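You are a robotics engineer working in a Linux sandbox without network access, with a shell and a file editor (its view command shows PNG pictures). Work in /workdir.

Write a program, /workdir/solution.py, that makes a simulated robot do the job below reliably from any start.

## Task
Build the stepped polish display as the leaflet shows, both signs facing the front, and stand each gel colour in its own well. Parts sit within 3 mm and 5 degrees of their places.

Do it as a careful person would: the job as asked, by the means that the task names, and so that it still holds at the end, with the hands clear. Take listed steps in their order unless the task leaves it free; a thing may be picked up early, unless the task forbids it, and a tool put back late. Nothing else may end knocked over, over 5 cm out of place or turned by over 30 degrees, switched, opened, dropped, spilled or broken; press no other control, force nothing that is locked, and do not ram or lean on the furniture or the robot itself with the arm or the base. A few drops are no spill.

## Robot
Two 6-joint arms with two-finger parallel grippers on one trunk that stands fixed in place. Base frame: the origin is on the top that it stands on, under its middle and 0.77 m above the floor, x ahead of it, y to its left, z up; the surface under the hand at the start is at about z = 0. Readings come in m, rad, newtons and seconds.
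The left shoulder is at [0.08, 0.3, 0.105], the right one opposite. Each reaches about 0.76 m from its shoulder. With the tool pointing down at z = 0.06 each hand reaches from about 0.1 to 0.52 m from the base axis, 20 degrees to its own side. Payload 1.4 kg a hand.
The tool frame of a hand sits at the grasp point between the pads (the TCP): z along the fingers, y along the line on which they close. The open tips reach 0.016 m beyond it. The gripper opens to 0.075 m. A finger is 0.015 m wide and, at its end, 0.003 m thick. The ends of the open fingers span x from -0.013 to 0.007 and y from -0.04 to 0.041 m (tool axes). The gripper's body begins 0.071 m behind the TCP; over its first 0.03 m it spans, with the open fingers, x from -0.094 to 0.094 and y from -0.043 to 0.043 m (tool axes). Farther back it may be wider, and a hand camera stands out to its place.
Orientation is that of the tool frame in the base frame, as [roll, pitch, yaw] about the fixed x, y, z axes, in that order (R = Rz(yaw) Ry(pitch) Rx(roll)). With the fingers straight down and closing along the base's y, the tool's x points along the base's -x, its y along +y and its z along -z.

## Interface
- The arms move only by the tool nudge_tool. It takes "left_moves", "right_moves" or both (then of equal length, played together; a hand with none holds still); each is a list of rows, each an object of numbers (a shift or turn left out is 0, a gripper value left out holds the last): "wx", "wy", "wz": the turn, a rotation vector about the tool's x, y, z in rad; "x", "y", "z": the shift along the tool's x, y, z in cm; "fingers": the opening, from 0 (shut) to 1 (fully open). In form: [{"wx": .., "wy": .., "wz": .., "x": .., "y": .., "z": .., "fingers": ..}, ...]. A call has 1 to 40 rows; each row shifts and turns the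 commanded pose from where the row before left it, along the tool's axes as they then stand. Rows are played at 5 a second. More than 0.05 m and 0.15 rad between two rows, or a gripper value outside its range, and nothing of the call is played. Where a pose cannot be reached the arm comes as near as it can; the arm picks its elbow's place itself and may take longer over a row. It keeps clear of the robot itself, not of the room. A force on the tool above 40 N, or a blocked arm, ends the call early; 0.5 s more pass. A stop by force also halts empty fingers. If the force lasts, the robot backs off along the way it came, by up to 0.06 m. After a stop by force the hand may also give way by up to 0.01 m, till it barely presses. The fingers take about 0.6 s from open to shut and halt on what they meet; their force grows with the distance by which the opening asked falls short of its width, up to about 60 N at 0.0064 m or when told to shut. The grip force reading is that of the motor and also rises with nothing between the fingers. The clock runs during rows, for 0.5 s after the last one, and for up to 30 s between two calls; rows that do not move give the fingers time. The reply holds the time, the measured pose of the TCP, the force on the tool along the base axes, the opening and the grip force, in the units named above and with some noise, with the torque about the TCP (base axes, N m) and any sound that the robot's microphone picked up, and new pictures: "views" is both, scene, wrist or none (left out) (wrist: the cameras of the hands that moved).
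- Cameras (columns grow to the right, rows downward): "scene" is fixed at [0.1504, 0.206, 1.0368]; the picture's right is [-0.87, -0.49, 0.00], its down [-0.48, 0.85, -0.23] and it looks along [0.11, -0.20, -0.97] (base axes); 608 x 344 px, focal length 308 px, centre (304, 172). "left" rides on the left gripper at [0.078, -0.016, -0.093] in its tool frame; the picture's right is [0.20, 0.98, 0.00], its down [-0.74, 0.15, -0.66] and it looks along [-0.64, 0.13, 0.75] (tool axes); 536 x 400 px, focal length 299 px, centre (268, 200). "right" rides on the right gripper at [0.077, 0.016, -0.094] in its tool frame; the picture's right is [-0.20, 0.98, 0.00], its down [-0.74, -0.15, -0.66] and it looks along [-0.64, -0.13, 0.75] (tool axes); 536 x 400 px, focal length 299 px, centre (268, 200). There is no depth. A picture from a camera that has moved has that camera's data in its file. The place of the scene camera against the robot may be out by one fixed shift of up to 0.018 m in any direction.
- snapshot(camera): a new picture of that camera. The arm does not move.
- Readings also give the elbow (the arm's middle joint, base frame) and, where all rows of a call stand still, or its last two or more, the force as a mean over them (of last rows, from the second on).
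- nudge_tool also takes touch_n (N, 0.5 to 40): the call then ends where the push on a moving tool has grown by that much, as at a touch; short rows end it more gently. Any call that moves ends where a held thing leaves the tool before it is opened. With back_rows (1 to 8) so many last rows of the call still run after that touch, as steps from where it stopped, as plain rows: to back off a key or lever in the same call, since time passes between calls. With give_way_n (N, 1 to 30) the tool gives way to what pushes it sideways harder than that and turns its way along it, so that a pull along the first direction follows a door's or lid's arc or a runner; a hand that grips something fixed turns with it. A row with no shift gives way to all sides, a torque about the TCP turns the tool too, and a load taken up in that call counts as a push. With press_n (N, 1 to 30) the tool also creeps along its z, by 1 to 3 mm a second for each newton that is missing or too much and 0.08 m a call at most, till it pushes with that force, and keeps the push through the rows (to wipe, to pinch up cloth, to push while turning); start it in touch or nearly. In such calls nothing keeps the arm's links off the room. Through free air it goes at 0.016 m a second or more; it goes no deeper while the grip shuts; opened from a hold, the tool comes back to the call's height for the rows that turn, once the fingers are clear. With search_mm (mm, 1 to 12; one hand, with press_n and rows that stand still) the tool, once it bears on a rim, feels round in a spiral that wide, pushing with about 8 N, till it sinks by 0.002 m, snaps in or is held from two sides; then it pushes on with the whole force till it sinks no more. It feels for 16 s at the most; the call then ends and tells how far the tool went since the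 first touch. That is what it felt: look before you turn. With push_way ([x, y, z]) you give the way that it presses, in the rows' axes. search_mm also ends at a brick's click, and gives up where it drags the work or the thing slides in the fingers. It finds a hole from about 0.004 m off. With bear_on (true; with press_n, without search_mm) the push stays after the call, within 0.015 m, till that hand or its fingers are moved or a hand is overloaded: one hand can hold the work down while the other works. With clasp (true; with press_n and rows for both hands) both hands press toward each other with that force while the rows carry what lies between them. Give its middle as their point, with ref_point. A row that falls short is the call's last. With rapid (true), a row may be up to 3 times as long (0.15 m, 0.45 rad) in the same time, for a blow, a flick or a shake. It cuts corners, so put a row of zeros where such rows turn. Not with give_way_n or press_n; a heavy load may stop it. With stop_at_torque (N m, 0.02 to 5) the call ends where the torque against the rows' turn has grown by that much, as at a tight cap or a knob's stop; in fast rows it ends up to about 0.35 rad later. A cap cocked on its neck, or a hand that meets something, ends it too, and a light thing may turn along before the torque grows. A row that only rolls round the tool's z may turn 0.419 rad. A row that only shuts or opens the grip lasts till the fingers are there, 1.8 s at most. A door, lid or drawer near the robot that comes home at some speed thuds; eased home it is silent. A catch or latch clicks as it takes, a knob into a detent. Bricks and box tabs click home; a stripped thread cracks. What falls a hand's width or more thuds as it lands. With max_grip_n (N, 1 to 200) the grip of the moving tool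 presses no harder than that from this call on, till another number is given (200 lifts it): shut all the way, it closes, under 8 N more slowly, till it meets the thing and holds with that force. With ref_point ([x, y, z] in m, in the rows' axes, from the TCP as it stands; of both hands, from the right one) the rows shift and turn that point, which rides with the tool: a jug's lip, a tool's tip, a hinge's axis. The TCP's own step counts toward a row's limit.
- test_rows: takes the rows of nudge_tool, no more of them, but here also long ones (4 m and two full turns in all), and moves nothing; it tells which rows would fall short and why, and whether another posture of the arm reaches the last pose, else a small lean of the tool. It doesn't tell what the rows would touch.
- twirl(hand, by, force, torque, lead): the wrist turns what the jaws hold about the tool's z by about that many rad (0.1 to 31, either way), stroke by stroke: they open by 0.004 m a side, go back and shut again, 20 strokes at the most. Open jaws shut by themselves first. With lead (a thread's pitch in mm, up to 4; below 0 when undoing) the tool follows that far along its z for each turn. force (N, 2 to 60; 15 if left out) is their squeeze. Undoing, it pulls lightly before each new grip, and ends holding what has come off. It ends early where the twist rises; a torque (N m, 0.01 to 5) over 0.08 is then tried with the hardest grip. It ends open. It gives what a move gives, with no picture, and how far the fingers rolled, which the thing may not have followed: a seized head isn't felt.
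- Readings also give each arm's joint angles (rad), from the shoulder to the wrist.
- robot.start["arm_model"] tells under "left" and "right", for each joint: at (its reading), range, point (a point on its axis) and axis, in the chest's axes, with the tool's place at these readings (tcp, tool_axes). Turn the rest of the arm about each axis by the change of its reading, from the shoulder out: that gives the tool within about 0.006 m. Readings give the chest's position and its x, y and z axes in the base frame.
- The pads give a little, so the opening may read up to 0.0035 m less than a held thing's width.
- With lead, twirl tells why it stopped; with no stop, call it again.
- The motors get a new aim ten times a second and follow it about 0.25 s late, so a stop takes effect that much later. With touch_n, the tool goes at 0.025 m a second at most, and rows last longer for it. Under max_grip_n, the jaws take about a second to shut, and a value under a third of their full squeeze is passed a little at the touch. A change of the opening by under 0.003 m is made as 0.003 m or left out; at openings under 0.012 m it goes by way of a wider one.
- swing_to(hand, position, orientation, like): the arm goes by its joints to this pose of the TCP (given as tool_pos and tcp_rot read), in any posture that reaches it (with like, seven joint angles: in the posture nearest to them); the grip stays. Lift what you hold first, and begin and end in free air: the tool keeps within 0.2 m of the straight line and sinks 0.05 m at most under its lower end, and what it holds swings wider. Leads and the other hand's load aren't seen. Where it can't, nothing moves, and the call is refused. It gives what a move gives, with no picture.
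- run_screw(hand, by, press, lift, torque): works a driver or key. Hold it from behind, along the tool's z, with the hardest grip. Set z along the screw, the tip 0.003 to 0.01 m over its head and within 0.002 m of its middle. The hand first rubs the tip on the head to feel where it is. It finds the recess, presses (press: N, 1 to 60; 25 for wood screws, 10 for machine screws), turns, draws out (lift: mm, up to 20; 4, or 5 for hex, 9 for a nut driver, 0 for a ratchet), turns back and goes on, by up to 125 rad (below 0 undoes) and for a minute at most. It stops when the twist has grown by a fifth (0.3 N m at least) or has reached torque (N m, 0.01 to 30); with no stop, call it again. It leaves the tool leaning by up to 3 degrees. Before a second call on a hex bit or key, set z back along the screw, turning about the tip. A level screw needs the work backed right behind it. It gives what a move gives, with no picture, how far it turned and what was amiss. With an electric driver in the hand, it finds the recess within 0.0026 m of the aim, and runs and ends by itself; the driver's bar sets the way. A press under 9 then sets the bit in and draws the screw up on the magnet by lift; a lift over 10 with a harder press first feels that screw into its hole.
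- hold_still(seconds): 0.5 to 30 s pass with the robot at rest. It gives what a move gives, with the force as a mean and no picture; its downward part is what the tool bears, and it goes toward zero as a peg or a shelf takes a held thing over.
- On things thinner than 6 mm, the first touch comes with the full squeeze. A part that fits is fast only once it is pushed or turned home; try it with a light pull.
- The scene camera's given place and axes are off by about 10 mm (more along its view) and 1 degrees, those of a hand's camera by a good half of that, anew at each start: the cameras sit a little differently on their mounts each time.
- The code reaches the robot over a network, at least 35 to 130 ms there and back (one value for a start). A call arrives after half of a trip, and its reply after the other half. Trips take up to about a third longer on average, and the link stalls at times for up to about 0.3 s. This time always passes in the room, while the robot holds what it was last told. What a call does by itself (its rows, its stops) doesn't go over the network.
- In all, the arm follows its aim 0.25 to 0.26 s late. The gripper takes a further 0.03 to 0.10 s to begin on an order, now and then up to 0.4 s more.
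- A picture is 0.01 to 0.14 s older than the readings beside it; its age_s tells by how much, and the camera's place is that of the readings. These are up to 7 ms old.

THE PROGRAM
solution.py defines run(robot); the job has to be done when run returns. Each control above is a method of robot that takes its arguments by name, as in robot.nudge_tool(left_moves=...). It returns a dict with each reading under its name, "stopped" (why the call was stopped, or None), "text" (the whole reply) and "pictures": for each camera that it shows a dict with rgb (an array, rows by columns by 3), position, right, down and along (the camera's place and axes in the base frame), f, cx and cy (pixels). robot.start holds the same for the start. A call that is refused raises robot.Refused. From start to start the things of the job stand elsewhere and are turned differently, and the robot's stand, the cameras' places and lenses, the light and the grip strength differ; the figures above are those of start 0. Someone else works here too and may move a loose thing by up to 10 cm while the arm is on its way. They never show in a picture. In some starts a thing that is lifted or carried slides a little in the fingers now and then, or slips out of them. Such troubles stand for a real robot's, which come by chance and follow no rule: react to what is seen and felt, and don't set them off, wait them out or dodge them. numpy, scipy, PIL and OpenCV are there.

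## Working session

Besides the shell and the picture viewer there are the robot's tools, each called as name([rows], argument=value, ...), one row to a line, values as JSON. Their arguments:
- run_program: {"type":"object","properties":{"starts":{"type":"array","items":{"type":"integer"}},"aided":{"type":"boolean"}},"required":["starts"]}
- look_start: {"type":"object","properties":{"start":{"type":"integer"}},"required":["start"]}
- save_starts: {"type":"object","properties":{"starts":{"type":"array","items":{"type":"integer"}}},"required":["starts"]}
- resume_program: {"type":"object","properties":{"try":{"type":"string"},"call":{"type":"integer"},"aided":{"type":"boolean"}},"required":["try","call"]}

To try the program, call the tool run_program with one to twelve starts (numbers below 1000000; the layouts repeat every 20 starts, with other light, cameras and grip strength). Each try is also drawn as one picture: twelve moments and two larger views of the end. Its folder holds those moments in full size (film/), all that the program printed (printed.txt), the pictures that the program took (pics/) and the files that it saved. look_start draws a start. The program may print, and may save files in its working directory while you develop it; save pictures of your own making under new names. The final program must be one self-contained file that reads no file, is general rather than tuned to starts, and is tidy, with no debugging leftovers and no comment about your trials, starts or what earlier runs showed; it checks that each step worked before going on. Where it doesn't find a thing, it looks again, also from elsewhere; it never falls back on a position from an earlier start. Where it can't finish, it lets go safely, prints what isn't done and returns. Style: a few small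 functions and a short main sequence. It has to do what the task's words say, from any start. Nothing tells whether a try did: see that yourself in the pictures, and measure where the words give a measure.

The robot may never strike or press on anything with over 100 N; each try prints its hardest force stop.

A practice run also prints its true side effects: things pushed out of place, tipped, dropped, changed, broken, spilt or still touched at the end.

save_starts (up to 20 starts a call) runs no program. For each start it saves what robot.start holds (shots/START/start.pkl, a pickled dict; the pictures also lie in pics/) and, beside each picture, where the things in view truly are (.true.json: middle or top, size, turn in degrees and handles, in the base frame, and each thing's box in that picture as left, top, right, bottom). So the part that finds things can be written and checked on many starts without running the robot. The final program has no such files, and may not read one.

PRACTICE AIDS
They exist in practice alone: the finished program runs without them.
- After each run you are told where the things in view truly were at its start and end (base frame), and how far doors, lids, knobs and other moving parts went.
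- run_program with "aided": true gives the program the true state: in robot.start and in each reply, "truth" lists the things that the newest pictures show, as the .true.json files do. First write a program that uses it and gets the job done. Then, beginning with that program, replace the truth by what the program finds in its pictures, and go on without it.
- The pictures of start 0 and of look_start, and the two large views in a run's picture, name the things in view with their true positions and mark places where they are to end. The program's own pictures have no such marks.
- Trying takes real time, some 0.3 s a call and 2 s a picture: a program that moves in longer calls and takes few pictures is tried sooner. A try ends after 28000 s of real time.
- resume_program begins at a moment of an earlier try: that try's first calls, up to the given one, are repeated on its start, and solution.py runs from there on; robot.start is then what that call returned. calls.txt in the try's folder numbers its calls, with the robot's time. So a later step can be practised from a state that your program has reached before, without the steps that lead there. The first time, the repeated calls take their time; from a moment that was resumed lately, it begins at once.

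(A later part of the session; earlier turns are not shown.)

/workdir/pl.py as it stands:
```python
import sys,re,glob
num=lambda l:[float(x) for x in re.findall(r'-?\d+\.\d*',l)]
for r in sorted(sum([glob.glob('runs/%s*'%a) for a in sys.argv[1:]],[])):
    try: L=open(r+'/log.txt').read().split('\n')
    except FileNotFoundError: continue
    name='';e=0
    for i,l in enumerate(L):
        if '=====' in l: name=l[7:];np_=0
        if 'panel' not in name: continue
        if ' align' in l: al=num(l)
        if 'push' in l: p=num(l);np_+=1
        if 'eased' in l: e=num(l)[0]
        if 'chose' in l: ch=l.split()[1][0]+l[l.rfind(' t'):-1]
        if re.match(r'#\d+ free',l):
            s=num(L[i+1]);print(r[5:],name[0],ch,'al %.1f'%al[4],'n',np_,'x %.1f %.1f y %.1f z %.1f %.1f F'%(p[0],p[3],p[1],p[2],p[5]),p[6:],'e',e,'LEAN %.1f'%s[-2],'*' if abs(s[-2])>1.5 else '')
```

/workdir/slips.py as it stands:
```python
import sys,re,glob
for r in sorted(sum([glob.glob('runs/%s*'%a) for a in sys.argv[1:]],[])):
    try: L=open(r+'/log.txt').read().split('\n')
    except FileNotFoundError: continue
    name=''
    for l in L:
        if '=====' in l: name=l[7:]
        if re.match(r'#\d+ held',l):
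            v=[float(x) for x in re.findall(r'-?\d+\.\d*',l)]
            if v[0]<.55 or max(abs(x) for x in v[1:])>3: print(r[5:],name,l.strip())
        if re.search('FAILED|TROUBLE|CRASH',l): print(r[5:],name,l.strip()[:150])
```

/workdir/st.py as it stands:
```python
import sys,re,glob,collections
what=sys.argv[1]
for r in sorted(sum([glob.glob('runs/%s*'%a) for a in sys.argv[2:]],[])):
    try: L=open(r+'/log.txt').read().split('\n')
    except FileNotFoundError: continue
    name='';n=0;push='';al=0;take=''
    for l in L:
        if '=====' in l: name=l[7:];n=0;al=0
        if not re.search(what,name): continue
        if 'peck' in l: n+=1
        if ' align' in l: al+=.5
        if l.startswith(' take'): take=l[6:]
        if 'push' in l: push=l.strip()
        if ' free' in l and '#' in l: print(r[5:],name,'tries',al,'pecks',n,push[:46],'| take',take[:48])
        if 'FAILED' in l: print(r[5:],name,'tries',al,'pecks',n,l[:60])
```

run_program(starts=[0,2,3,4,5,10])

```text
start 0: the program ran to its end; ended at 1006 s after 836 calls; force stops 0; side effects: none; picture: runs/040_start0/film.png
truly, at the start (base frame, m): display base middle [0.286, 0.003, 0.008], turned 167.0 degrees; header sign middle [0.321, -0.511, 0.029], turned 179.0 degrees; price sign middle [0.436, 0.292, 0.022], turned -86.0 degrees; bottle shelf middle [0.231, 0.281, 0.02], turned -85.0 degrees; bottle shelf middle [0.304, 0.283, 0.02], turned -87.0 degrees; bottle shelf middle [0.378, 0.285, 0.02], turned -85.0 degrees; side panel middle [0.33, -0.461, 0.087], turned -91.0 degrees; side panel middle [0.33, -0.411, 0.087], turned -91.0 degrees; pink gel polish middle [0.354, -0.264, 0.04], turned -90.0 degrees; red gel polish middle [0.238, -0.322, 0.04], turned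 -90.0 degrees; orange gel polish middle [0.412, -0.206, 0.04], turned -90.0 degrees; yellow gel polish middle [0.296, -0.264, 0.04], turned -90.0 degrees; green gel polish middle [0.412, -0.322, 0.04], turned -90.0 degrees; teal gel polish middle [0.238, -0.206, 0.04], turned -90.0 degrees; blue gel polish middle [0.296, -0.322, 0.04], turned -90.0 degrees; purple gel polish middle [0.396, -0.252, 0.04], turned 88.0 degrees
truly, at the end (base frame, m): display base middle [0.25, -0.003, 0.008], turned -90.0 degrees; header sign middle [0.327, -0.004, 0.166], turned -90.0 degrees; price sign middle [0.163, -0.003, 0.024], turned -91.0 degrees; bottle shelf middle [0.201, -0.003, 0.034], turned -90.0 degrees; bottle shelf middle [0.247, -0.003, 0.059], turned -90.0 degrees; bottle shelf middle [0.293, -0.003, 0.084], turned -90.0 degrees; side panel middle [0.257, -0.098, 0.088], turned -90.0 degrees; side panel middle [0.259, 0.092, 0.088], turned -90.0 degrees; pink gel polish middle [0.201, 0.058, 0.066], turned -76.0 degrees; red gel polish middle [0.2, 0.017, 0.066], turned -61.0 degrees; orange gel polish middle [0.2, -0.025, 0.066], turned -105.0 degrees; yellow gel polish middle [0.199, -0.067, 0.066], turned -105.0 degrees; green gel polish middle [0.247, 0.06, 0.091], turned -91.0 degrees; teal gel polish middle [0.246, 0.017, 0.091], turned -106.0 degrees; blue gel polish middle [0.246, -0.025, 0.091], turned -90.0 degrees; purple gel polish middle [0.245, -0.067, 0.091], turned 72.0 degrees
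The display is finished.

start 2: the program ran to its end; ended at 1275 s after 1003 calls; force stops 0; side effects: none; picture: runs/040_start2/film.png
truly, at the start (base frame, m): display base middle [0.289, 0.034, 0.008], turned -88.0 degrees; header sign middle [0.237, -0.473, 0.029], turned 179.0 degrees; price sign middle [0.379, 0.34, 0.022], turned -94.0 degrees; bottle shelf middle [0.175, 0.358, 0.02], turned -93.0 degrees; bottle shelf middle [0.248, 0.35, 0.02], turned -95.0 degrees; bottle shelf middle [0.32, 0.341, 0.02], turned -94.0 degrees; side panel middle [0.245, -0.423, 0.087], turned -91.0 degrees; side panel middle [0.246, -0.373, 0.087], turned -91.0 degrees; pink gel polish middle [0.304, -0.214, 0.04], turned -90.0 degrees; red gel polish middle [0.188, -0.272, 0.04], turned -90.0 degrees; orange gel polish middle [0.377, -0.16, 0.04], turned 147.0 degrees; yellow gel polish middle [0.246, -0.214, 0.04], turned -90.0 degrees; green gel polish middle [0.362, -0.272, 0.04], turned -90.0 degrees; teal gel polish middle [0.188, -0.156, 0.04], turned -90.0 degrees; blue gel polish middle [0.246, -0.272, 0.04], turned -90.0 degrees; purple gel polish middle [0.362, -0.214, 0.04], turned -90.0 degrees
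truly, at the end (base frame, m): display base middle [0.256, 0.035, 0.008], turned -90.0 degrees; header sign middle [0.333, 0.035, 0.166], turned -90.0 degrees; price sign middle [0.169, 0.035, 0.024], turned -91.0 degrees; bottle shelf middle [0.208, 0.036, 0.034], turned 90.0 degrees; bottle shelf middle [0.253, 0.035, 0.059], turned 90.0 degrees; bottle shelf middle [0.299, 0.035, 0.084], turned 90.0 degrees; side panel middle [0.265, 0.13, 0.088], turned -90.0 degrees; side panel middle [0.264, -0.06, 0.088], turned -90.0 degrees; pink gel polish middle [0.208, 0.1, 0.066], turned -91.0 degrees; red gel polish middle [0.207, 0.058, 0.066], turned -31.0 degrees; orange gel polish middle [0.207, 0.014, 0.066], turned 132.0 degrees; yellow gel polish middle [0.208, -0.027, 0.066], turned -105.0 degrees; green gel polish middle [0.253, 0.098, 0.091], turned -75.0 degrees; teal gel polish middle [0.253, 0.057, 0.091], turned -117.0 degrees; blue gel polish middle [0.252, 0.014, 0.091], turned -76.0 degrees; purple gel polish middle [0.253, -0.027, 0.091], turned -105.0 degrees
The display is finished.

start 3: the program ran to its end; ended at 1025 s after 831 calls; force stops 0; side effects: none; picture: runs/040_start3/film.png
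truly, at the start (base frame, m): display base middle [0.302, -0.006, 0.008], turned -4.0 degrees; header sign middle [0.308, -0.518, 0.029], turned -173.0 degrees; price sign middle [0.43, 0.25, 0.022], turned -89.0 degrees; bottle shelf middle [0.225, 0.25, 0.02], turned -88.0 degrees; bottle shelf middle [0.298, 0.248, 0.02], turned -90.0 degrees; bottle shelf middle [0.371, 0.246, 0.02], turned -89.0 degrees; side panel middle [0.31, -0.468, 0.087], turned -83.0 degrees; side panel middle [0.304, -0.418, 0.087], turned -83.0 degrees; pink gel polish middle [0.354, -0.264, 0.04], turned -90.0 degrees; red gel polish middle [0.238, -0.322, 0.04], turned -90.0 degrees; orange gel polish middle [0.412, -0.206, 0.04], turned -90.0 degrees; yellow gel polish middle [0.296, -0.264, 0.04], turned -90.0 degrees; green gel polish middle [0.412, -0.322, 0.04], turned -90.0 degrees; teal gel polish middle [0.238, -0.206, 0.04], turned -90.0 degrees; blue gel polish middle [0.296, -0.322, 0.04], turned -90.0 degrees; purple gel polish middle [0.412, -0.264, 0.04], turned -90.0 degrees
truly, at the end (base frame, m): display base middle [0.254, -0.021, 0.008], turned -89.0 degrees; header sign middle [0.332, -0.02, 0.166], turned -89.0 degrees; price sign middle [0.167, -0.023, 0.024], turned -89.0 degrees; bottle shelf middle [0.206, -0.022, 0.034], turned -89.0 degrees; bottle shelf middle [0.252, -0.021, 0.059], turned -89.0 degrees; bottle shelf middle [0.297, -0.021, 0.084], turned -89.0 degrees; side panel middle [0.264, -0.116, 0.088], turned -89.0 degrees; side panel middle [0.262, 0.074, 0.088], turned -89.0 degrees; pink gel polish middle [0.205, 0.042, 0.066], turned -74.0 degrees; red gel polish middle [0.206, -0.002, 0.066], turned -44.0 degrees; orange gel polish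 middle [0.207, -0.043, 0.066], turned -104.0 degrees; yellow gel polish middle [0.206, -0.085, 0.066], turned -105.0 degrees; green gel polish middle [0.251, 0.041, 0.091], turned -90.0 degrees; teal gel polish middle [0.251, -0.001, 0.091], turned -104.0 degrees; blue gel polish middle [0.253, -0.043, 0.091], turned -89.0 degrees; purple gel polish middle [0.253, -0.085, 0.091], turned -89.0 degrees
The display is finished.

start 4: the program ran to its end; ended at 1021 s after 845 calls; force stops 0; side effects: none; picture: runs/040_start4/film.png
truly, at the start (base frame, m): display base middle [0.252, -0.009, 0.008], turned -162.0 degrees; header sign middle [0.335, -0.5, 0.029], turned 179.0 degrees; price sign middle [0.43, 0.291, 0.022], turned -88.0 degrees; bottle shelf middle [0.225, 0.287, 0.02], turned -87.0 degrees; bottle shelf middle [0.298, 0.286, 0.02], turned -89.0 degrees; bottle shelf middle [0.365, 0.349, 0.02], turned -89.0 degrees; side panel middle [0.344, -0.45, 0.087], turned -91.0 degrees; side panel middle [0.345, -0.4, 0.087], turned -91.0 degrees; pink gel polish middle [0.354, -0.264, 0.04], turned -90.0 degrees; red gel polish middle [0.238, -0.322, 0.04], turned -90.0 degrees; orange gel polish middle [0.412, -0.206, 0.04], turned -90.0 degrees; yellow gel polish middle [0.296, -0.264, 0.04], turned -90.0 degrees; green gel polish middle [0.412, -0.322, 0.04], turned -90.0 degrees; teal gel polish middle [0.25, -0.198, 0.04], turned 158.0 degrees; blue gel polish middle [0.296, -0.322, 0.04], turned -90.0 degrees; purple gel polish middle [0.412, -0.264, 0.04], turned -90.0 degrees
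truly, at the end (base frame, m): display base middle [0.25, 0.0, 0.008], turned -91.0 degrees; header sign middle [0.327, -0.002, 0.166], turned -91.0 degrees; price sign middle [0.163, 0.002, 0.024], turned -91.0 degrees; bottle shelf middle [0.2, 0.001, 0.034], turned -91.0 degrees; bottle shelf middle [0.246, 0.0, 0.059], turned -91.0 degrees; bottle shelf middle [0.292, 0.0, 0.084], turned 89.0 degrees; side panel middle [0.256, -0.095, 0.088], turned -91.0 degrees; side panel middle [0.259, 0.095, 0.088], turned -91.0 degrees; pink gel polish middle [0.2, 0.064, 0.066], turned -76.0 degrees; red gel polish middle [0.199, 0.021, 0.066], turned -61.0 degrees; orange gel polish middle [0.199, -0.019, 0.066], turned -92.0 degrees; yellow gel polish middle [0.198, -0.061, 0.066], turned -91.0 degrees; green gel polish middle [0.246, 0.064, 0.091], turned -91.0 degrees; teal gel polish middle [0.246, 0.022, 0.091], turned 127.0 degrees; blue gel polish middle [0.245, -0.021, 0.091], turned -91.0 degrees; purple gel polish middle [0.244, -0.062, 0.091], turned -91.0 degrees
The display is finished.

start 5: the program ran to its end; ended at 957 s after 800 calls; force stops 0; side effects: none; picture: runs/040_start5/film.png
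truly, at the start (base frame, m): display base middle [0.358, 0.002, 0.008], turned -93.0 degrees; header sign middle [0.31, -0.511, 0.029], turned 179.0 degrees; price sign middle [0.435, 0.281, 0.022], turned -90.0 degrees; bottle shelf middle [0.222, 0.32, 0.02], turned 97.0 degrees; bottle shelf middle [0.303, 0.281, 0.02], turned -91.0 degrees; bottle shelf middle [0.376, 0.278, 0.02], turned -90.0 degrees; side panel middle [0.319, -0.461, 0.087], turned -91.0 degrees; side panel middle [0.321, -0.411, 0.087], turned -91.0 degrees; pink gel polish middle [0.354, -0.264, 0.04], turned -90.0 degrees; red gel polish middle [0.238, -0.322, 0.04], turned -90.0 degrees; orange gel polish middle [0.412, -0.206, 0.04], turned -90.0 degrees; yellow gel polish middle [0.296, -0.264, 0.04], turned -90.0 degrees; green gel polish middle [0.412, -0.322, 0.04], turned -90.0 degrees; teal gel polish middle [0.238, -0.206, 0.04], turned -90.0 degrees; blue gel polish middle [0.296, -0.322, 0.04], turned -90.0 degrees; purple gel polish middle [0.412, -0.264, 0.04], turned -90.0 degrees
truly, at the end (base frame, m): display base middle [0.254, -0.01, 0.008], turned -90.0 degrees; header sign middle [0.332, -0.009, 0.166], turned -90.0 degrees; price sign middle [0.167, -0.011, 0.024], turned -90.0 degrees; bottle shelf middle [0.206, -0.01, 0.034], turned -90.0 degrees; bottle shelf middle [0.252, -0.009, 0.059], turned -90.0 degrees; bottle shelf middle [0.298, -0.009, 0.084], turned -90.0 degrees; side panel middle [0.262, 0.086, 0.088], turned -90.0 degrees; side panel middle [0.263, -0.104, 0.088], turned -90.0 degrees; pink gel polish middle [0.207, 0.053, 0.066], turned -74.0 degrees; red gel polish middle [0.205, 0.011, 0.066], turned -59.0 degrees; orange gel polish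 middle [0.206, -0.032, 0.066], turned -104.0 degrees; yellow gel polish middle [0.206, -0.072, 0.066], turned -105.0 degrees; green gel polish middle [0.252, 0.054, 0.091], turned -90.0 degrees; teal gel polish middle [0.252, 0.011, 0.091], turned -30.0 degrees; blue gel polish middle [0.251, -0.031, 0.091], turned -90.0 degrees; purple gel polish middle [0.252, -0.072, 0.091], turned -90.0 degrees
The display is finished.

start 10: the program ran to its end; ended at 964 s after 803 calls; force stops 0; side effects: none; picture: runs/040_start10/film.png
truly, at the start (base frame, m): display base middle [0.293, 0.039, 0.008], turned -80.0 degrees; header sign middle [0.282, -0.462, 0.029], turned 179.0 degrees; price sign middle [0.381, 0.318, 0.022], turned -89.0 degrees; bottle shelf middle [0.176, 0.319, 0.02], turned -88.0 degrees; bottle shelf middle [0.249, 0.317, 0.02], turned -90.0 degrees; bottle shelf middle [0.322, 0.314, 0.02], turned -89.0 degrees; side panel middle [0.291, -0.412, 0.087], turned -91.0 degrees; side panel middle [0.292, -0.362, 0.087], turned -91.0 degrees; pink gel polish middle [0.313, -0.225, 0.04], turned 7.0 degrees; red gel polish middle [0.188, -0.272, 0.04], turned -90.0 degrees; orange gel polish middle [0.356, -0.167, 0.04], turned -173.0 degrees; yellow gel polish middle [0.246, -0.214, 0.04], turned -90.0 degrees; green gel polish middle [0.362, -0.272, 0.04], turned -90.0 degrees; teal gel polish middle [0.188, -0.156, 0.04], turned -90.0 degrees; blue gel polish middle [0.24, -0.259, 0.04], turned 104.0 degrees; purple gel polish middle [0.362, -0.214, 0.04], turned -90.0 degrees
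truly, at the end (base frame, m): display base middle [0.255, 0.032, 0.008], turned -90.0 degrees; header sign middle [0.332, 0.032, 0.166], turned -90.0 degrees; price sign middle [0.168, 0.032, 0.024], turned -91.0 degrees; bottle shelf middle [0.207, 0.032, 0.034], turned 90.0 degrees; bottle shelf middle [0.253, 0.032, 0.059], turned 90.0 degrees; bottle shelf middle [0.298, 0.032, 0.084], turned 90.0 degrees; side panel middle [0.263, -0.063, 0.088], turned -90.0 degrees; side panel middle [0.264, 0.127, 0.088], turned -90.0 degrees; pink gel polish middle [0.206, 0.094, 0.066], turned 5.0 degrees; red gel polish middle [0.207, 0.052, 0.066], turned -46.0 degrees; orange gel polish middle [0.208, 0.01, 0.066], turned 157.0 degrees; yellow gel polish middle [0.207, -0.032, 0.066], turned -105.0 degrees; green gel polish middle [0.253, 0.094, 0.091], turned -75.0 degrees; teal gel polish middle [0.252, 0.052, 0.091], turned -121.0 degrees; blue gel polish middle [0.252, 0.011, 0.091], turned 104.0 degrees; purple gel polish middle [0.252, -0.031, 0.091], turned -105.0 degrees
The display is finished.
```

```bash
cd /workdir; python3 slips.py 040; python3 st.py header 040; python3 st.py panel 040; python3 pl.py 040; python3 st.py price 040; python3 st.py shelf 040
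```

```text
040_start0 back shelf #41 held 0.98 257 [-0.17 -0.   -4.12 -0.01  0.59  0.01]
040_start10 header sign #51 held 0.93 129 [-0.    0.07  3.25 -0.03  0.07  0.06]
040_start2 header sign FAILED complete it did not go in
040_start2 price sign #96 held 0.96 48 [ 0.48 -0.    5.66 -0.03  3.06 -0.04]
040_start3 header sign #51 held 0.85 142 [0.06 0.15 3.93 0.05 0.02 0.13]
040_start4 pink #142 held 0.91 179 [ -0.77   0.17 -11.21   0.31  -0.08   0.  ]
040_start4 orange #159 held 0.92 162 [-0.63  0.09 -8.07  0.01  1.48 -0.  ]
040_start5 right side panel #18 held 0.79 109 [  6.72   0.03 -18.09   0.04  -0.38   0.05]
040_start5 header sign #52 held 0.82 141 [ 0.01  0.07  5.   -0.01 -0.53  0.06]
040_start5 teal #116 held 0.89 179 [  0.4    0.27 -19.05   0.31   4.07  -0.  ]
040_start0 header sign tries 2.0 pecks 25 push [ 1.57  1.6  -0.18] [ 1.57  2.19 -0.17] [ | take 3.1 [-0.38 -0.6  -0.59  0.11 -0.07 -0.1 ]
040_start10 header sign tries 2.0 pecks 9 push [-1.86  0.41 -0.16] [-1.86  0.23  0.1 ] [ | take 3.1 [-0.14 -0.05  0.45 -0.09  0.03  0.17]
040_start2 header sign tries 3.0 pecks 58  FAILED complete it did not go in
040_start2 header sign tries 3.0 pecks 66 push [-1.78  3.68  0.73] [-1.75  5.42  0.06] [ | take 3.1 [-1.75 -0.19  0.18  0.1  -0.4  -0.04]
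040_start3 header sign tries 2.0 pecks 10 push [-0.36  1.47  0.3 ] [-0.36  0.67 -0.15] [ | take 3.1 [0.47 0.5  0.48 0.1  0.08 0.12]
040_start4 header sign tries 2.0 pecks 35 push [-1.1   2.64  0.79] [-1.1   2.05 -0.14] [ | take 3.1 [ 0.73 -0.3   1.07 -0.24  0.12 -0.12]
040_start5 header sign tries 1.0 pecks 9 push [-1.09  0.97  3.68] [-1.12 -0.07  0.12] [ | take 3.2 [ 1.1   0.02  0.78  0.11 -0.13  0.19]
040_start0 left side panel tries 1.0 pecks 2 push [-0.54  1.88  0.3 ] [-0.11  1.88 -0.36] [ | take 5.4 [ 0.07  0.22  0.29 -0.03  0.08  0.31]
040_start0 right side panel tries 1.0 pecks 2 push [-0.81  3.42 -0.16] [ 0.63  3.43 -1.26] [ | take 5.4 [-1.11 -0.65 -0.1   0.09 -0.29  0.05]
040_start10 left side panel tries 1.0 pecks 3 push [-0.75  0.97  0.55] [-0.54  0.97  1.14] [ | take 5.6 [-0.07  0.22  0.02 -0.41  0.06 -0.1 ]
040_start10 right side panel tries 1.0 pecks 2 push [-0.33  2.56  0.34] [0.49 2.56 0.53] [0.4 | take 5.6 [-0.03  0.16  0.45  0.02 -0.12 -0.04]
040_start2 left side panel tries 1.0 pecks 2 push [-1.61  0.13  0.91] [-0.39  0.13  1.22] [ | take 5.4 [-0.25 -0.06  0.18  0.18  0.15 -0.09]
040_start2 right side panel tries 1.0 pecks 2 push [-1.08  0.48  1.26] [0.45 0.49 1.42] [-2. | take 5.4 [-0.57  0.22  0.46 -0.06 -0.05 -0.14]
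040_start3 left side panel tries 1.0 pecks 2 push [-1.32  1.44  0.58] [-0.41  1.45 -0.24] [ | take 5.6 [-0.48  0.12  1.14 -0.04 -0.06  0.14]
040_start3 right side panel tries 1.0 pecks 2 push [-1.31  2.21  0.24] [-0.13  2.22  1.15] [ | take 5.6 [-1.16 -1.05 -0.22  0.21 -0.24  0.06]
040_start4 left side panel tries 1.0 pecks 2 push [-1.02  2.13  1.04] [0.17 2.14 1.65] [-0. | take 5.5 [-1.33  0.05 -0.12  0.02 -0.18 -0.28]
040_start4 right side panel tries 1.0 pecks 2 push [ 0.17  4.01 -1.24] [ 0.57  4.   -0.89] [ | take 5.7 [ 0.43  0.1  -1.05  0.35 -0.03  0.17]
040_start5 left side panel tries 1.0 pecks 2 push [-0.94  0.16  0.72] [-0.62  0.16  0.8 ] [ | take 5.5 [-0.21  0.28  0.22  0.   -0.04 -0.06]
040_start5 right side panel tries 1.0 pecks 2 push [ 0.2   2.8  -0.84] [1.43 2.81 0.6 ] [-0. | take 5.5 [-0.01 -0.02 -0.01  0.15  0.05 -0.06]
040_start0 l r t150.1 al -0.3 n 2 x -0.5 -0.1 y 1.9 z 0.3 -0.4 F [0.3, 0.0, 0.8] e 0 LEAN -0.0 
040_start0 r r t149.4 al 0.0 n 1 x -0.8 0.6 y 3.4 z -0.2 -1.3 F [0.5, -0.4, -0.1] e 0 LEAN 0.1 
040_start10 l r t150.2 al -0.4 n 2 x -0.8 -0.5 y 1.0 z 0.6 1.1 F [0.9, 1.0, 1.3] e 0 LEAN 0.0 
040_start10 r r t149.6 al -0.0 n 1 x -0.3 0.5 y 2.6 z 0.3 0.5 F [0.4, 0.1, 1.5] e 0 LEAN 0.1 
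040_start2 l r t150.3 al -0.2 n 2 x -1.6 -0.4 y 0.1 z 0.9 1.2 F [-0.1, 1.2, 1.8] e 0 LEAN -0.1 
040_start2 r r t135.2 al -0.3 n 2 x -1.1 0.5 y 0.5 z 1.3 1.4 F [-2.0, 0.8, 3.7] e 0 LEAN -0.2 
040_start3 l r t149.7 al -0.3 n 2 x -1.3 -0.4 y 1.4 z 0.6 -0.2 F [0.5, 0.6, 1.9] e 0 LEAN -0.0 
040_start3 r r t149.5 al -0.1 n 1 x -1.3 -0.1 y 2.2 z 0.2 1.1 F [-0.4, 1.1, 2.2] e 0 LEAN 0.1 
040_start4 l r t150.1 al -0.1 n 2 x -1.0 0.2 y 2.1 z 1.0 1.6 F [-0.9, 0.5, 2.1] e 0 LEAN -0.0 
040_start4 r r t150.3 al -0.3 n 1 x 0.2 0.6 y 4.0 z -1.2 -0.9 F [-1.7, 0.2, 3.3] e 0 LEAN 0.1 
040_start5 l r t149.4 al -0.3 n 2 x -0.9 -0.6 y 0.2 z 0.7 0.8 F [-0.1, 1.2, 3.4] e 0 LEAN -0.1 
040_start5 r r t150.0 al -0.3 n 2 x 0.2 1.4 y 2.8 z -0.8 0.6 F [-0.3, 0.4, 4.3] e 0 LEAN -0.0 
040_start0 price sign tries 1.0 pecks 4 push [ 2.13 -1.08  0.75] [ 2.14 -0.94  1.68] [ | take 3.1 [-0.1   0.85  1.52 -0.   -0.02  0.09]
040_start10 price sign tries 1.0 pecks 2 push [0.75 0.77 0.49] [0.75 0.94 1.04] [ 0.2 - | take 3.1 [-0.64  0.54 -1.86 -0.28  0.27  0.1 ]
040_start2 price sign tries 1.0 pecks 2 push [3.15 0.86 2.05] [3.15 0.47 1.64] [0.  0. | take 3.1 [-0.46  0.37  0.56 -0.16  0.32 -0.02]
040_start3 price sign tries 2.0 pecks 27 push [ 1.38 -0.29 -0.34] [ 1.39 -0.11  0.49] [ | take 3.1 [-0.96  0.89  0.22 -0.1  -0.09  0.18]
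040_start4 price sign tries 1.0 pecks 2 push [1.81 0.76 1.31] [1.81 0.64 0.8 ] [0.4 0. | take 3.1 [ 0.38  0.39 -0.95 -0.39 -0.05 -0.05]
040_start5 price sign tries 1.0 pecks 2 push [0.9  1.65 0.1 ] [0.91 1.4  0.69] [ 0.4 - | take 3.0 [-0.17  1.48 -0.84 -0.18  0.16  0.  ]
040_start0 front shelf tries 1.0 pecks 5 push [ 0.64 -0.01  0.56] [0.64 0.66 1.22] [-0. | take 41.7 [-0.21  0.22 -0.89  0.34  0.21  0.06]
040_start0 middle shelf tries 1.0 pecks 3 push [ 1.35 -1.52  1.31] [ 1.35 -0.82  0.81] [ | take 41.7 [-0.27 -0.13  0.05  0.03  0.06  0.02]
040_start0 back shelf tries 1.0 pecks 2 push [4.33 0.23 0.65] [4.33 0.47 1.08] [ 0.6 - | take 41.7 [-0.05 -0.45 -0.57 -0.08  0.01 -0.04]
040_start10 front shelf tries 1.0 pecks 8 push [-0.4   1.57  0.2 ] [-0.4   0.69  1.21] [ | take 41.8 [-0.72  0.65  0.59 -0.06  0.13  0.01]
040_start10 middle shelf tries 1.0 pecks 2 push [-0.3   0.97  0.25] [-0.3   1.5   1.08] [ | take 41.8 [-0.18 -0.41  0.26  0.   -0.23 -0.08]
040_start10 back shelf tries 1.0 pecks 9 push [-4.15  0.09 -0.03] [-4.15  0.39  0.05] [ | take 41.8 [-0.14 -0.78 -1.47  0.32 -0.05  0.06]
040_start2 front shelf tries 1.0 pecks 2 push [ 1.17  3.16 -0.69] [ 1.17  2.38 -0.77] [ | take 41.8 [-0.57 -0.16  0.42 -0.06  0.02  0.03]
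040_start2 middle shelf tries 1.0 pecks 2 push [ 0.55  1.43 -0.25] [ 0.55  0.84 -0.78] [ | take 41.8 [ 0.52  0.42  0.48  0.01 -0.02 -0.01]
040_start2 back shelf tries 1.0 pecks 2 push [ 2.4   2.4  -0.11] [2.4  2.17 0.19] [-0. | take 41.8 [-0.25  0.17 -0.1   0.   -0.02  0.  ]
040_start3 front shelf tries 1.0 pecks 4 push [0.36 0.67 0.85] [0.36 1.02 0.83] [-0.2 - | take 41.8 [-0.18  0.19  0.73 -0.04  0.06  0.18]
040_start3 middle shelf tries 1.0 pecks 3 push [ 0.18 -0.32 -0.06] [0.18 0.55 0.47] [-0. | take 41.8 [-0.16  0.27  0.34 -0.01 -0.18  0.03]
040_start3 back shelf tries 1.0 pecks 4 push [-1.98  0.38  0.28] [-1.98 -0.22  0.26] [ | take 41.8 [-0.13 -0.26  0.59  0.34  0.   -0.04]
040_start4 front shelf tries 1.0 pecks 7 push [1.2  1.   0.87] [1.2  0.17 0.07] [ 0.3 - | take 41.6 [ 0.37  1.33 -0.22 -0.09  0.19  0.21]
040_start4 middle shelf tries 1.0 pecks 3 push [ 0.45 -0.08  0.88] [ 0.46  1.26 -0.07] [ | take 41.9 [-0.85 -0.25 -0.07 -0.12  0.19  0.  ]
040_start4 back shelf tries 1.0 pecks 3 push [3.15 2.66 0.54] [3.15 2.21 0.58] [ 0.4 - | take 41.6 [-0.8  -0.9   0.02  0.08 -0.01 -0.1 ]
040_start5 front shelf tries 1.0 pecks 2 push [0.75 1.59 0.07] [0.75 1.63 0.  ] [ 0.2 - | take 41.6 [-0.59 -0.27 -0.53  0.25  0.2  -0.22]
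040_start5 middle shelf tries 1.0 pecks 2 push [0.4  0.93 0.5 ] [ 0.41  1.37 -0.7 ] [-0. | take 41.6 [-0.39  0.31 -0.31 -0.14 -0.13 -0.14]
040_start5 back shelf tries 1.0 pecks 2 push [0.87 1.07 0.94] [ 0.87  0.67 -0.23] [-0. | take 41.6 [-1.13  0.5  -0.25  0.05 -0.12 -0.  ]
```

View /workdir/runs/040_start2/film.png

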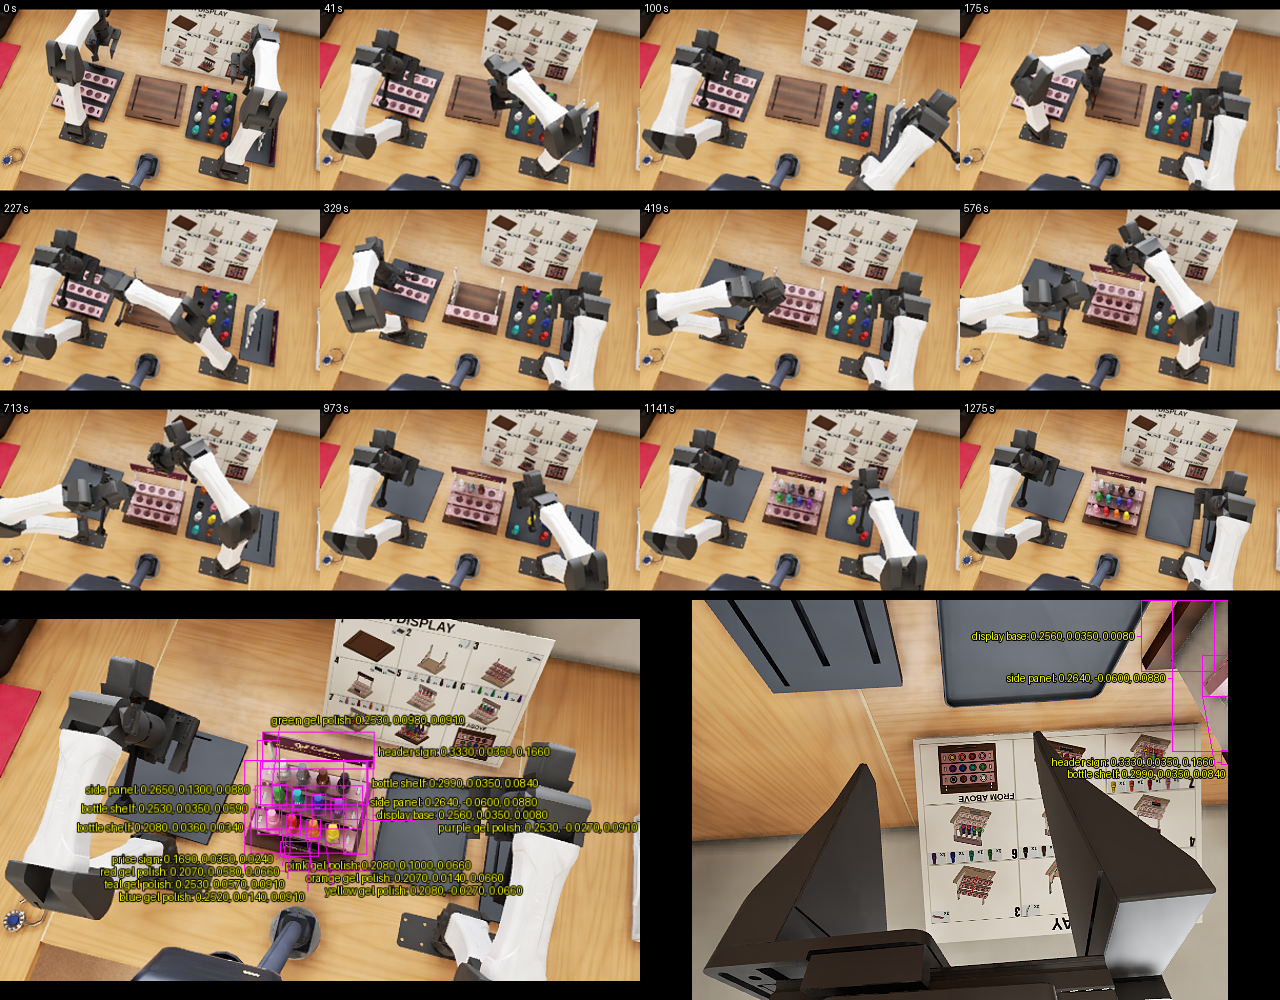

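```bash
cd /workdir; awk '/===== header/{p=1} /===== price/{p=0} p' runs/040_start2/log.txt | cut -c1-140 | head -190
```

```text
 ===== header sign
 chose right -3.0 (233.1 -438.9 104.0 y89.2 t155.0)
#49 read (236.2 -475.6 4.0 y179.3 t0.3) 0.91 266 3.21
 chose right 2.08 (236.2 -475.8 50.0 y179.0 t141.0)
#50 reach (236.2 -474.5 3.9 y179.4 t0.8) 0.96 119
#51 reach (236.2 -474.9 4.0 y179.9 t0.2) 0.76 139
   over [ -8.7    0.15 -11.73  -0.05  -0.07  -0.  ]
   down [-1.79  0.11  0.34  0.05 -0.29 -0.07]
 take 3.1 [-1.75 -0.19  0.18  0.1  -0.4  -0.04]
#52 held 0.91 128 [-0.    0.13 -0.46  0.13  0.15  0.06]
 chose right -2.89 (333.8 35.8 188.5 y-90.3 t140.8)
#53 held 0.87 127 [ 0.    0.08 -0.22  0.1  -0.07  0.13]
#54 watch [-0.91  1.35  0.79 -0.   -0.33 -0.15] [1.0, 0.78, 0.76, 0.0, 0.96, 0.96, 0.97]
#55 align [ 0.91  0.82 47.43 -0.41 -0.6   0.43] [1.0, 0.78, 0.76, 0.0, 0.96, 0.96, 0.87]
#56 held 0.87 126 [0.   0.03 0.   0.01 0.02 0.01]
#57 watch [-1.09  0.26  0.22 -0.    0.03 -0.03] [1.0, 0.79, 0.76, 0.0, 0.96, 0.96, 0.94]
#58 align [ 3.19 -6.06 36.49 -0.2  -2.36 -0.08] [1.0, 0.79, 0.76, 0.0, 0.96, 0.96, 0.86]
     peck [-0.08 -3.49 -3.79] [-0.01 -4.  ] [ 1.7  0.  -0.4]
     peck [-0.64 -4.63 -4.56] [-0.08 -4.  ] [-0.1  0.1  0.3]
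     peck [-4.13 -0.4   0.47] [-0.61  0.  ] [0.8 1.2 1.8]
     peck [-1.75 -1.78  0.68] [-0.62 -0.37] [0.6 0.6 1.1]
     peck [-0.82  0.06  0.57] [-0.61  0.77] [ 0.9 -0.3  1.5]
     peck [-1.06 -0.65  0.75] [-0.62 -0.75] [1.2 0.2 1. ]
     peck [-1.63 -0.03  0.56] [-0.61  0.19] [1.6 1.3 1.4]
     peck [-1.09 -0.44  0.48] [-0.61  0.66] [0.5 0.3 0.5]
     peck [-0.57 -0.25  0.57] [-0.62 -1.29] [0.9 1.1 1.3]
     peck [-0.86  1.05  0.58] [-0.61  1.28] [0.1 0.3 1.5]
     peck [ 0.13 -0.14  0.57] [-0.62 -0.53] [ 0.6 -0.3  0.2]
     peck [ 0.03 -0.34  0.47] [-0.62 -0.62] [1.2 0.4 0.1]
     peck [-0.57  0.35  0.97] [-0.61  1.57] [2.5 2.4 1.7]
     peck [-0.34 -0.04  0.65] [-0.62 -1.73] [-0.1  0.   0.1]
     peck [-0.26  0.66  0.58] [-0.61  0.95] [1.5 0.3 0.1]
     peck [0.22 0.76 0.3 ] [-0.61  0.42] [-1.4  0.2 -1.3]
     peck [-0.27 -0.85  0.86] [-0.62 -1.67] [0.3 1.3 0.6]
     peck [-0.05  1.51  1.09] [-0.61  2.1 ] [3.  2.3 0.6]
     peck [-0.66 -0.26  0.66] [-0.62 -1.41] [1.  0.5 0.6]
     peck [-0.46  0.04  0.77] [-0.62 -0.09] [0.9 0.7 0.8]
     peck [-0.48  0.75  0.59] [-0.61  1.63] [-0.1  0.4  0.4]
     peck [-0.27 -1.36  0.66] [-0.62 -2.38] [0.9 0.6 0.3]
#59 held 0.88 126 [ 0.    0.03 -0.22  0.03 -0.13 -0.02]
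#60 watch [-0.33  0.37  1.34 -0.    0.23  0.23] [0.99, 0.73, 0.72, 0.0, 0.95, 0.96, 0.95]
#61 align [ 3.38 -3.86 52.65  0.4   0.21  0.12] [0.99, 0.73, 0.72, 0.0, 0.95, 0.96, 0.88]
#62 held 0.9 126 [-0.    0.03  0.06  0.    0.12  0.01]
#63 watch [-1.19  0.43  0.63 -0.    0.14 -0.17] [0.99, 0.73, 0.78, 0.0, 0.98, 0.96, 0.94]
#64 align [ 4.12 -5.58 41.29 -0.01 -1.23 -0.02] [0.99, 0.73, 0.78, 0.0, 0.98, 0.96, 0.9]
     peck [-0.56 -3.03 -7.17] [-0.03 -4.  ] [1.6 1.4 1.1]
     peck [-1.94 -2.62 -5.71] [-0.57 -4.  ] [0.8 1.  0.5]
     peck [-5.85  1.07  1.04] [-1.9   0.02] [ 0.4 -0.3  1.8]
     peck [-4.47 -0.51  1.04] [-1.9  -0.51] [0.  0.6 1.3]
     peck [-4.28  0.55  0.74] [-1.89  1.12] [0.5 0.7 1.6]
     peck [-2.75 -0.76  0.81] [-1.91 -1.06] [0.5 0.3 1.1]
     peck [-3.77  1.01  0.92] [-1.89  0.29] [1.  1.2 2.3]
     peck [-3.96  0.34  0.72] [-1.89  0.95] [0.7 0.1 1.1]
     peck [-3.49 -0.77  0.6 ] [-1.91 -1.83] [-0.2  0.7  1.2]
     peck [-3.32  1.52  0.53] [-1.88  1.85] [0.4 0.2 1.3]
     peck [-2.77  0.14  0.8 ] [-1.9  -0.74] [0.7 0.3 1.3]
     peck [-2.01 -0.68  0.7 ] [-1.9  -0.88] [0.6 0.2 2. ]
     peck [-2.52  1.65  0.63] [-1.88  2.25] [0.6 0.8 1.2]
     peck [-1.9  -1.38  0.79] [-1.92 -2.45] [ 0.9 -0.5  0.5]
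     peck [-2.02  0.73  0.63] [-1.88  1.37] [0.  0.9 0.4]
     peck [-2.32 -0.35  0.61] [-1.89  0.62] [0.7 0.3 0.6]
     peck [-1.85 -1.47  0.99] [-1.92 -2.37] [1.3 1.2 2. ]
     peck [-0.22  2.44 -4.9 ] [-1.87  3.01] [0.1 0.6 0.9]
     peck [ 1.32  2.74 -5.05] [-0.22  2.44] [1.  0.6 0.6]
   push [ 0.71  3.83 12.41] [0.69 4.12 9.18] [0.4 0.4 4.8]
   push [-0.66  3.94 11.91] [-0.7   4.26  7.93] [-0.3  0.4  5.5]
   push [-1.73  3.86 12.59] [-1.81  4.38  6.97] [-0.8 -1.2  4. ]
   push [-3.55  3.79 13.58] [-3.69  4.61  6.05] [-0.6 -0.8  5.4]
#65 held 0.92 132 [-0.03 -0.03  0.47 -0.01 -2.37 -0.11]
#66 watch [-0.8   0.52  1.07  0.    0.04  0.08] [1.0, 0.78, 0.69, 0.0, 0.97, 0.97, 0.97]
#67 align [ 6.92 -0.53 49.7  -0.31 -1.97  0.09] [1.0, 0.78, 0.69, 0.0, 0.97, 0.97, 0.91]
#68 held 0.85 130 [-0.    0.04 -0.04  0.04 -0.03  0.01]
#69 watch [-0.2   0.82  1.02 -0.    0.2  -0.1 ] [1.0, 0.77, 0.64, 0.0, 0.97, 0.96, 0.96]
#70 align [ 3.49 -3.76 38.54 -0.11 -1.69 -0.03] [1.0, 0.77, 0.64, 0.0, 0.97, 0.96, 0.88]
     peck [-1.15 -4.17 -3.59] [-0.03 -4.  ] [ 0.   0.5 -0.1]
     peck [-1.77 -4.24 -4.02] [-1.15 -3.99] [1.4 0.9 1.8]
     peck [-5.75 -0.95 -0.07] [-1.71  0.01] [-1.1 -1.5 -1.3]
     peck [-3.21 -0.23  0.13] [-1.72 -0.69] [-0.1  1.7  1.1]
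     peck [-2.79  1.68  0.33] [-1.7   1.48] [0.5 0.4 0.9]
     peck [-2.45  0.09  0.3 ] [-1.72 -1.41] [ 0.5 -0.3  1.4]
     peck [-2.99  0.6   0.21] [-1.71  0.38] [0.6 1.2 1.1]
     peck [-2.85  0.79  0.32] [-1.7   1.26] [0.3 0.8 0.3]
     peck [-2.88 -0.63  0.22] [-1.73 -2.45] [-1.   0.   0.4]
     peck [-3.26  0.57  0.24] [-1.69  2.46] [1.3 0.5 1.5]
     peck [-4.03 -1.63  0.53] [-1.72 -1.  ] [1.4 0.9 1.3]
     peck [-3.41 -0.16  0.54] [-1.72 -1.17] [1.4 1.4 1.4]
     peck [-4.68  3.3  -0.48] [-1.69  2.99] [ 0.3 -0.3 -0.5]
     peck [-3.78  1.67  0.08] [-1.74 -3.28] [3.  2.  0.5]
     peck [-3.    2.42 -0.96] [-1.7   1.82] [0.9 0.4 0.2]
     peck [-2.87  2.24 -3.56] [-1.7   0.82] [1.  0.8 0.3]
     peck [-6.39  2.97 -4.35] [-2.87  2.24] [1.  1.8 0.4]
   push [-9.48  4.54 11.45] [-9.51  4.09  8.56] [0.5 0.3 3.9]
   push [-11.18   3.6   11.46] [-11.22   2.91   8.16] [-0.2 -0.8  2.9]
   push [-15.35   4.39  12.63] [-15.45   3.48   6.71] [-1.3 -1.5  4.1]
   push [-21.75   4.07  13.23] [-21.93   3.86   5.19] [-1.3 -2.   3.1]
 FAILED complete it did not go in
#71 locate (255.6 34.5 0.0 y-90.6 t0.0) 0.74 226 0.92
#72 found 
   PRICE (380.2 339.8 3.7 y-94.9 t0.1) 0.62
 ===== header sign
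 chose right -2.9 (332.3 34.5 188.6 y-91.0 t138.4)
#73 held 0.85 130 [-0.04 -0.01  0.61 -0.03 -2.48 -0.01]
#74 watch [-2.04  0.01  0.62  0.01 -0.08  0.11] [0.97, 0.7, 0.71, 0.0, 0.96, 0.97, 0.94]
#75 align [ 7.7   0.7  45.65 -0.68 -3.59 -0.33] [0.97, 0.7, 0.71, 0.0, 0.96, 0.97, 0.84]
#76 held 0.87 131 [-0.    0.01  0.09  0.06  0.05 -0.01]
#77 watch [ 0.06 -0.14  1.37  0.    0.16  0.05] [0.97, 0.69, 0.7, 0.0, 0.96, 0.98, 0.95]
#78 align [ 5.32 -6.98 39.   -0.26 -2.01  0.15] [0.97, 0.69, 0.7, 0.0, 0.96, 0.98, 0.87]
     peck [-0.98 -3.15 -6.09] [-0.03 -4.  ] [ 0.6  0.9 -0.4]
     peck [-1.56 -3.12 -6.38] [-0.99 -3.99] [0.9 0.6 0.3]
     peck [-5.59  1.8   0.11] [-1.52  0.01] [ 1.  -0.1  1.4]
     peck [-3.01 -0.1   1.19] [-1.53 -0.36] [0.4 0.  0.8]
     peck [-2.97  0.02  0.72] [-1.52  0.78] [-1.6 -0.2  0.5]
     peck [-2.99 -1.48  0.91] [-1.53 -0.74] [0.6 0.1 1.6]
     peck [-3.31 -0.77  0.72] [-1.52  0.2 ] [0.2 0.3 1.9]
     peck [-5.37 -1.15  1.2 ] [-1.52  0.67] [2.6 1.5 1.8]
     peck [-3.81 -0.48  1.02] [-1.53 -1.28] [0.9 0.  0.4]
     peck [-3.89  1.13  0.82] [-1.51  1.29] [0.1 0.3 1. ]
     peck [-2.9   0.43  0.82] [-1.53 -0.52] [-0.3 -0.1  1.1]
     peck [-3.5   0.03  1.02] [-1.53 -0.61] [0.3 0.6 1.5]
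     peck [-3.93  0.13  0.94] [-1.51  1.57] [0.4 0.4 0.7]
     peck [-3.41 -1.17  0.91] [-1.54 -1.72] [1.2 0.2 0.3]
     peck [-4.22  0.23  0.93] [-1.52  0.96] [-2.2 -1.  -1.2]
     peck [-3.9   0.73  1.12] [-1.52  0.43] [0.6 0.6 1.1]
     peck [-4.1  -0.97  1.1 ] [-1.54 -1.66] [-0.3  1.4  0.8]
     peck [-5.05  1.04  1.04] [-1.51  2.11] [-0.4  1.9  1.2]
     peck [-4.59  0.72  1.01] [-1.53 -1.4 ] [0.4 0.1 0.1]
     peck [-3.93 -0.61  1.04] [-1.52 -0.08] [0.5 0.6 0.8]
     peck [-4.61  1.82  0.04] [-1.51  1.64] [0.8 1.3 0.2]
     peck [-2.97  0.72 -2.87] [-1.54 -2.37] [1.8 1.  0.3]
     peck [-4.8   2.95 -4.94] [-2.97  0.72] [2.4 0.9 0.7]
   push [-8.81  3.75 12.3 ] [-8.86  4.42  8.14] [1.2 0.5 4.1]
   push [-11.44   2.    12.62] [-11.49   2.83   7.98] [ 0.7 -0.3  4.3]
   push [-16.7    2.27  13.41] [-16.81   3.4    6.79] [0.8 1.3 5.1]
   push [-21.63   2.8   13.64] [-21.78   3.85   6.02] [-0.7 -0.7  4.4]
#79 held 0.58 131 [ 0.    0.16 -1.23  0.24 -1.46  0.04]
#80 watch [-1.24 -0.68  2.99  0.01 -0.37  0.24] [0.97, 0.75, 0.75, 0.0, 0.93, 0.97, 0.95]
#81 align [ 0.49 -0.63 48.14  0.28 -2.16  0.48] [0.97, 0.75, 0.75, 0.0, 0.93, 0.97, 0.68]
#82 held 0.67 130 [-0.    0.04  0.    0.05 -0.02 -0.03]
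#83 watch [ 0.5   0.99  1.83 -0.    0.33 -0.09] [1.0, 0.7, 0.78, 0.0, 0.94, 0.97, 0.93]
#84 align [ 2.22 -3.49 38.4  -0.29 -1.8   0.16] [1.0, 0.7, 0.78, 0.0, 0.94, 0.97, 0.68]
     peck [-0.91 -4.41 -4.02] [-0.04 -4.  ] [1.1 0.7 0.7]
     peck [-1.38 -6.23 -4.62] [-0.9  -3.99] [1.2 1.5 0.7]
     peck [-3.22 -1.73  0.6 ] [-1.3   0.01] [ 1.4  0.8 -0.7]
     peck [-2.73 -0.92  0.3 ] [-1.31 -0.51] [ 0.6 -0.1  0.1]
     peck [-2.72  0.    0.29] [-1.29  1.11] [0.9 0.5 0.6]
     peck [-3.3  -0.37  0.26] [-1.31 -1.06] [0.7 0.3 1.4]
     peck [-2.71 -0.49  0.38] [-1.3   0.28] [0.5 0.5 1.1]
     peck [-3.12 -0.07  0.07] [-1.29  0.95] [ 1.9 -0.7  1.8]
     peck [-2.11  0.76  0.06] [-1.32 -1.83] [0.5 1.5 2.1]
     peck [-3.32  0.94  0.38] [-1.29  1.84] [0.2 0.5 0.9]
     peck [-2.48 -0.75  0.26] [-1.31 -0.75] [0.7 0.7 1.1]
     peck [-2.48 -0.95  0.16] [-1.31 -0.88] [-0.1 -0.4 -0.2]
     peck [-3.27  0.94 -0.03] [-1.28  2.25] [1.1 0.2 1.4]
     peck [-3.09 -0.97  0.26] [-1.33 -2.46] [1.7 0.  0.4]
     peck [-3.    0.71  0.48] [-1.29  1.37] [0.4 0.9 0.9]
     peck [-3.91  0.63  0.27] [-1.3   0.61] [ 1.3 -0.2  0.1]
     peck [-3.46 -1.27  0.35] [-1.32 -2.37] [1.3 0.9 0.8]
     peck [-4.    1.76  0.16] [-1.28  3.01] [0.3 0.2 1.1]
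     peck [-5.01 -0.52  0.21] [-1.32 -2.  ] [1.3 0.4 0.5]
     peck [-3.83 -1.06  0.25] [-1.3  -0.12] [1.5 0.5 1. ]
     peck [-4.42  1.32  0.27] [-1.28  2.34] [0.5 0.6 0.5]
     peck [-3.77 -2.07  0.44] [-1.33 -3.38] [2.7 2.  1.1]
#85 held 0.84 130 [-0.   -0.16  2.33 -0.25 -0.24  0.05]
#86 watch [-7.13 -1.53 -1.78 -0.    0.21  0.28] [0.98, 0.78, 0.75, 0.0, 0.97, 0.96, 0.93]
#87 align [-0.95 -5.38 49.09  0.05  0.13  0.27] [0.98, 0.78, 0.75, 0.0, 0.97, 0.96, 0.81]
#88 held 0.79 130 [ 0.   -0.    0.04 -0.05  0.01 -0.06]
#89 watch [ 0.2  -0.59  1.76 -0.    0.3  -0.11] [0.99, 0.73, 0.76, 0.0, 0.95, 0.96, 0.9]
#90 align [ 0.85 -5.04 38.8  -0.2  -1.29 -0.48] [0.99, 0.73, 0.76, 0.0, 0.95, 0.96, 0.82]
     peck [-0.49 -4.11 -5.76] [-0.08 -4.  ] [1.1 0.2 0.6]
     peck [-1.   -4.17 -5.56] [-0.49 -3.99] [ 0.7  1.7 -0.2]
     peck [-4.76 -1.05  0.48] [-0.89  0.02] [-0.4 -1.4 -1. ]
     peck [-2.54 -0.39  0.55] [-0.91 -0.69] [0.7 0.2 1.7]
     peck [-2.19  0.94  0.34] [-0.87  1.48] [ 0.8 -0.1  1.1]
     peck [-2.06  0.16  0.32] [-0.92 -1.41] [-0.1  0.5  1.2]
     peck [-1.99 -0.26  0.63] [-0.89  0.38] [2.1 1.6 2.4]
     peck [-3.    1.13  0.25] [-0.87  1.26] [0.9 0.3 0.7]
     peck [-2.59 -1.88  0.43] [-0.94 -2.44] [2.8 2.1 2.5]
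     peck [-2.71  1.45  0.04] [-0.85  2.46] [-0.1  1.   0.5]
     peck [-2.76  0.24  0.23] [-0.91 -0.99] [ 0.9 -0.3  0.8]
     peck [-2.39 -1.13  0.51] [-0.92 -1.17] [0.4 0.5 1.2]
     peck [-3.31  1.45  0.25] [-0.84  2.99] [0.9 0.5 1.7]
     peck [-2.37 -1.05  0.21] [-0.96 -3.27] [-0.2  0.5 -0.1]
     peck [-3.    0.52  0.15] [-0.86  1.82] [0.  0.  1.3]
     peck [-3.89  0.36  0.43] [-0.88  0.82] [0.8 0.3 1.4]
     peck [-2.61 -2.17  0.4 ] [-0.95 -3.16] [ 1.  -0.2  1.1]
     peck [-0.63  3.41 -5.77] [-0.82  4.01] [ 0.4 -0.1  1.3]
     peck [-2.56  3.46  0.14] [-0.63  3.41] [1.6 2.  3.9]
     peck [-1.75  3.04  0.14] [-0.64  2.71] [1.7 1.8 3.4]
     peck [ 0.5   4.86 -5.79] [-0.6   4.87] [2.1 1.7 0.3]
   push [-1.78  3.68  0.73] [-1.75  5.42  0.06] [1.3 0.5 2. ]
```

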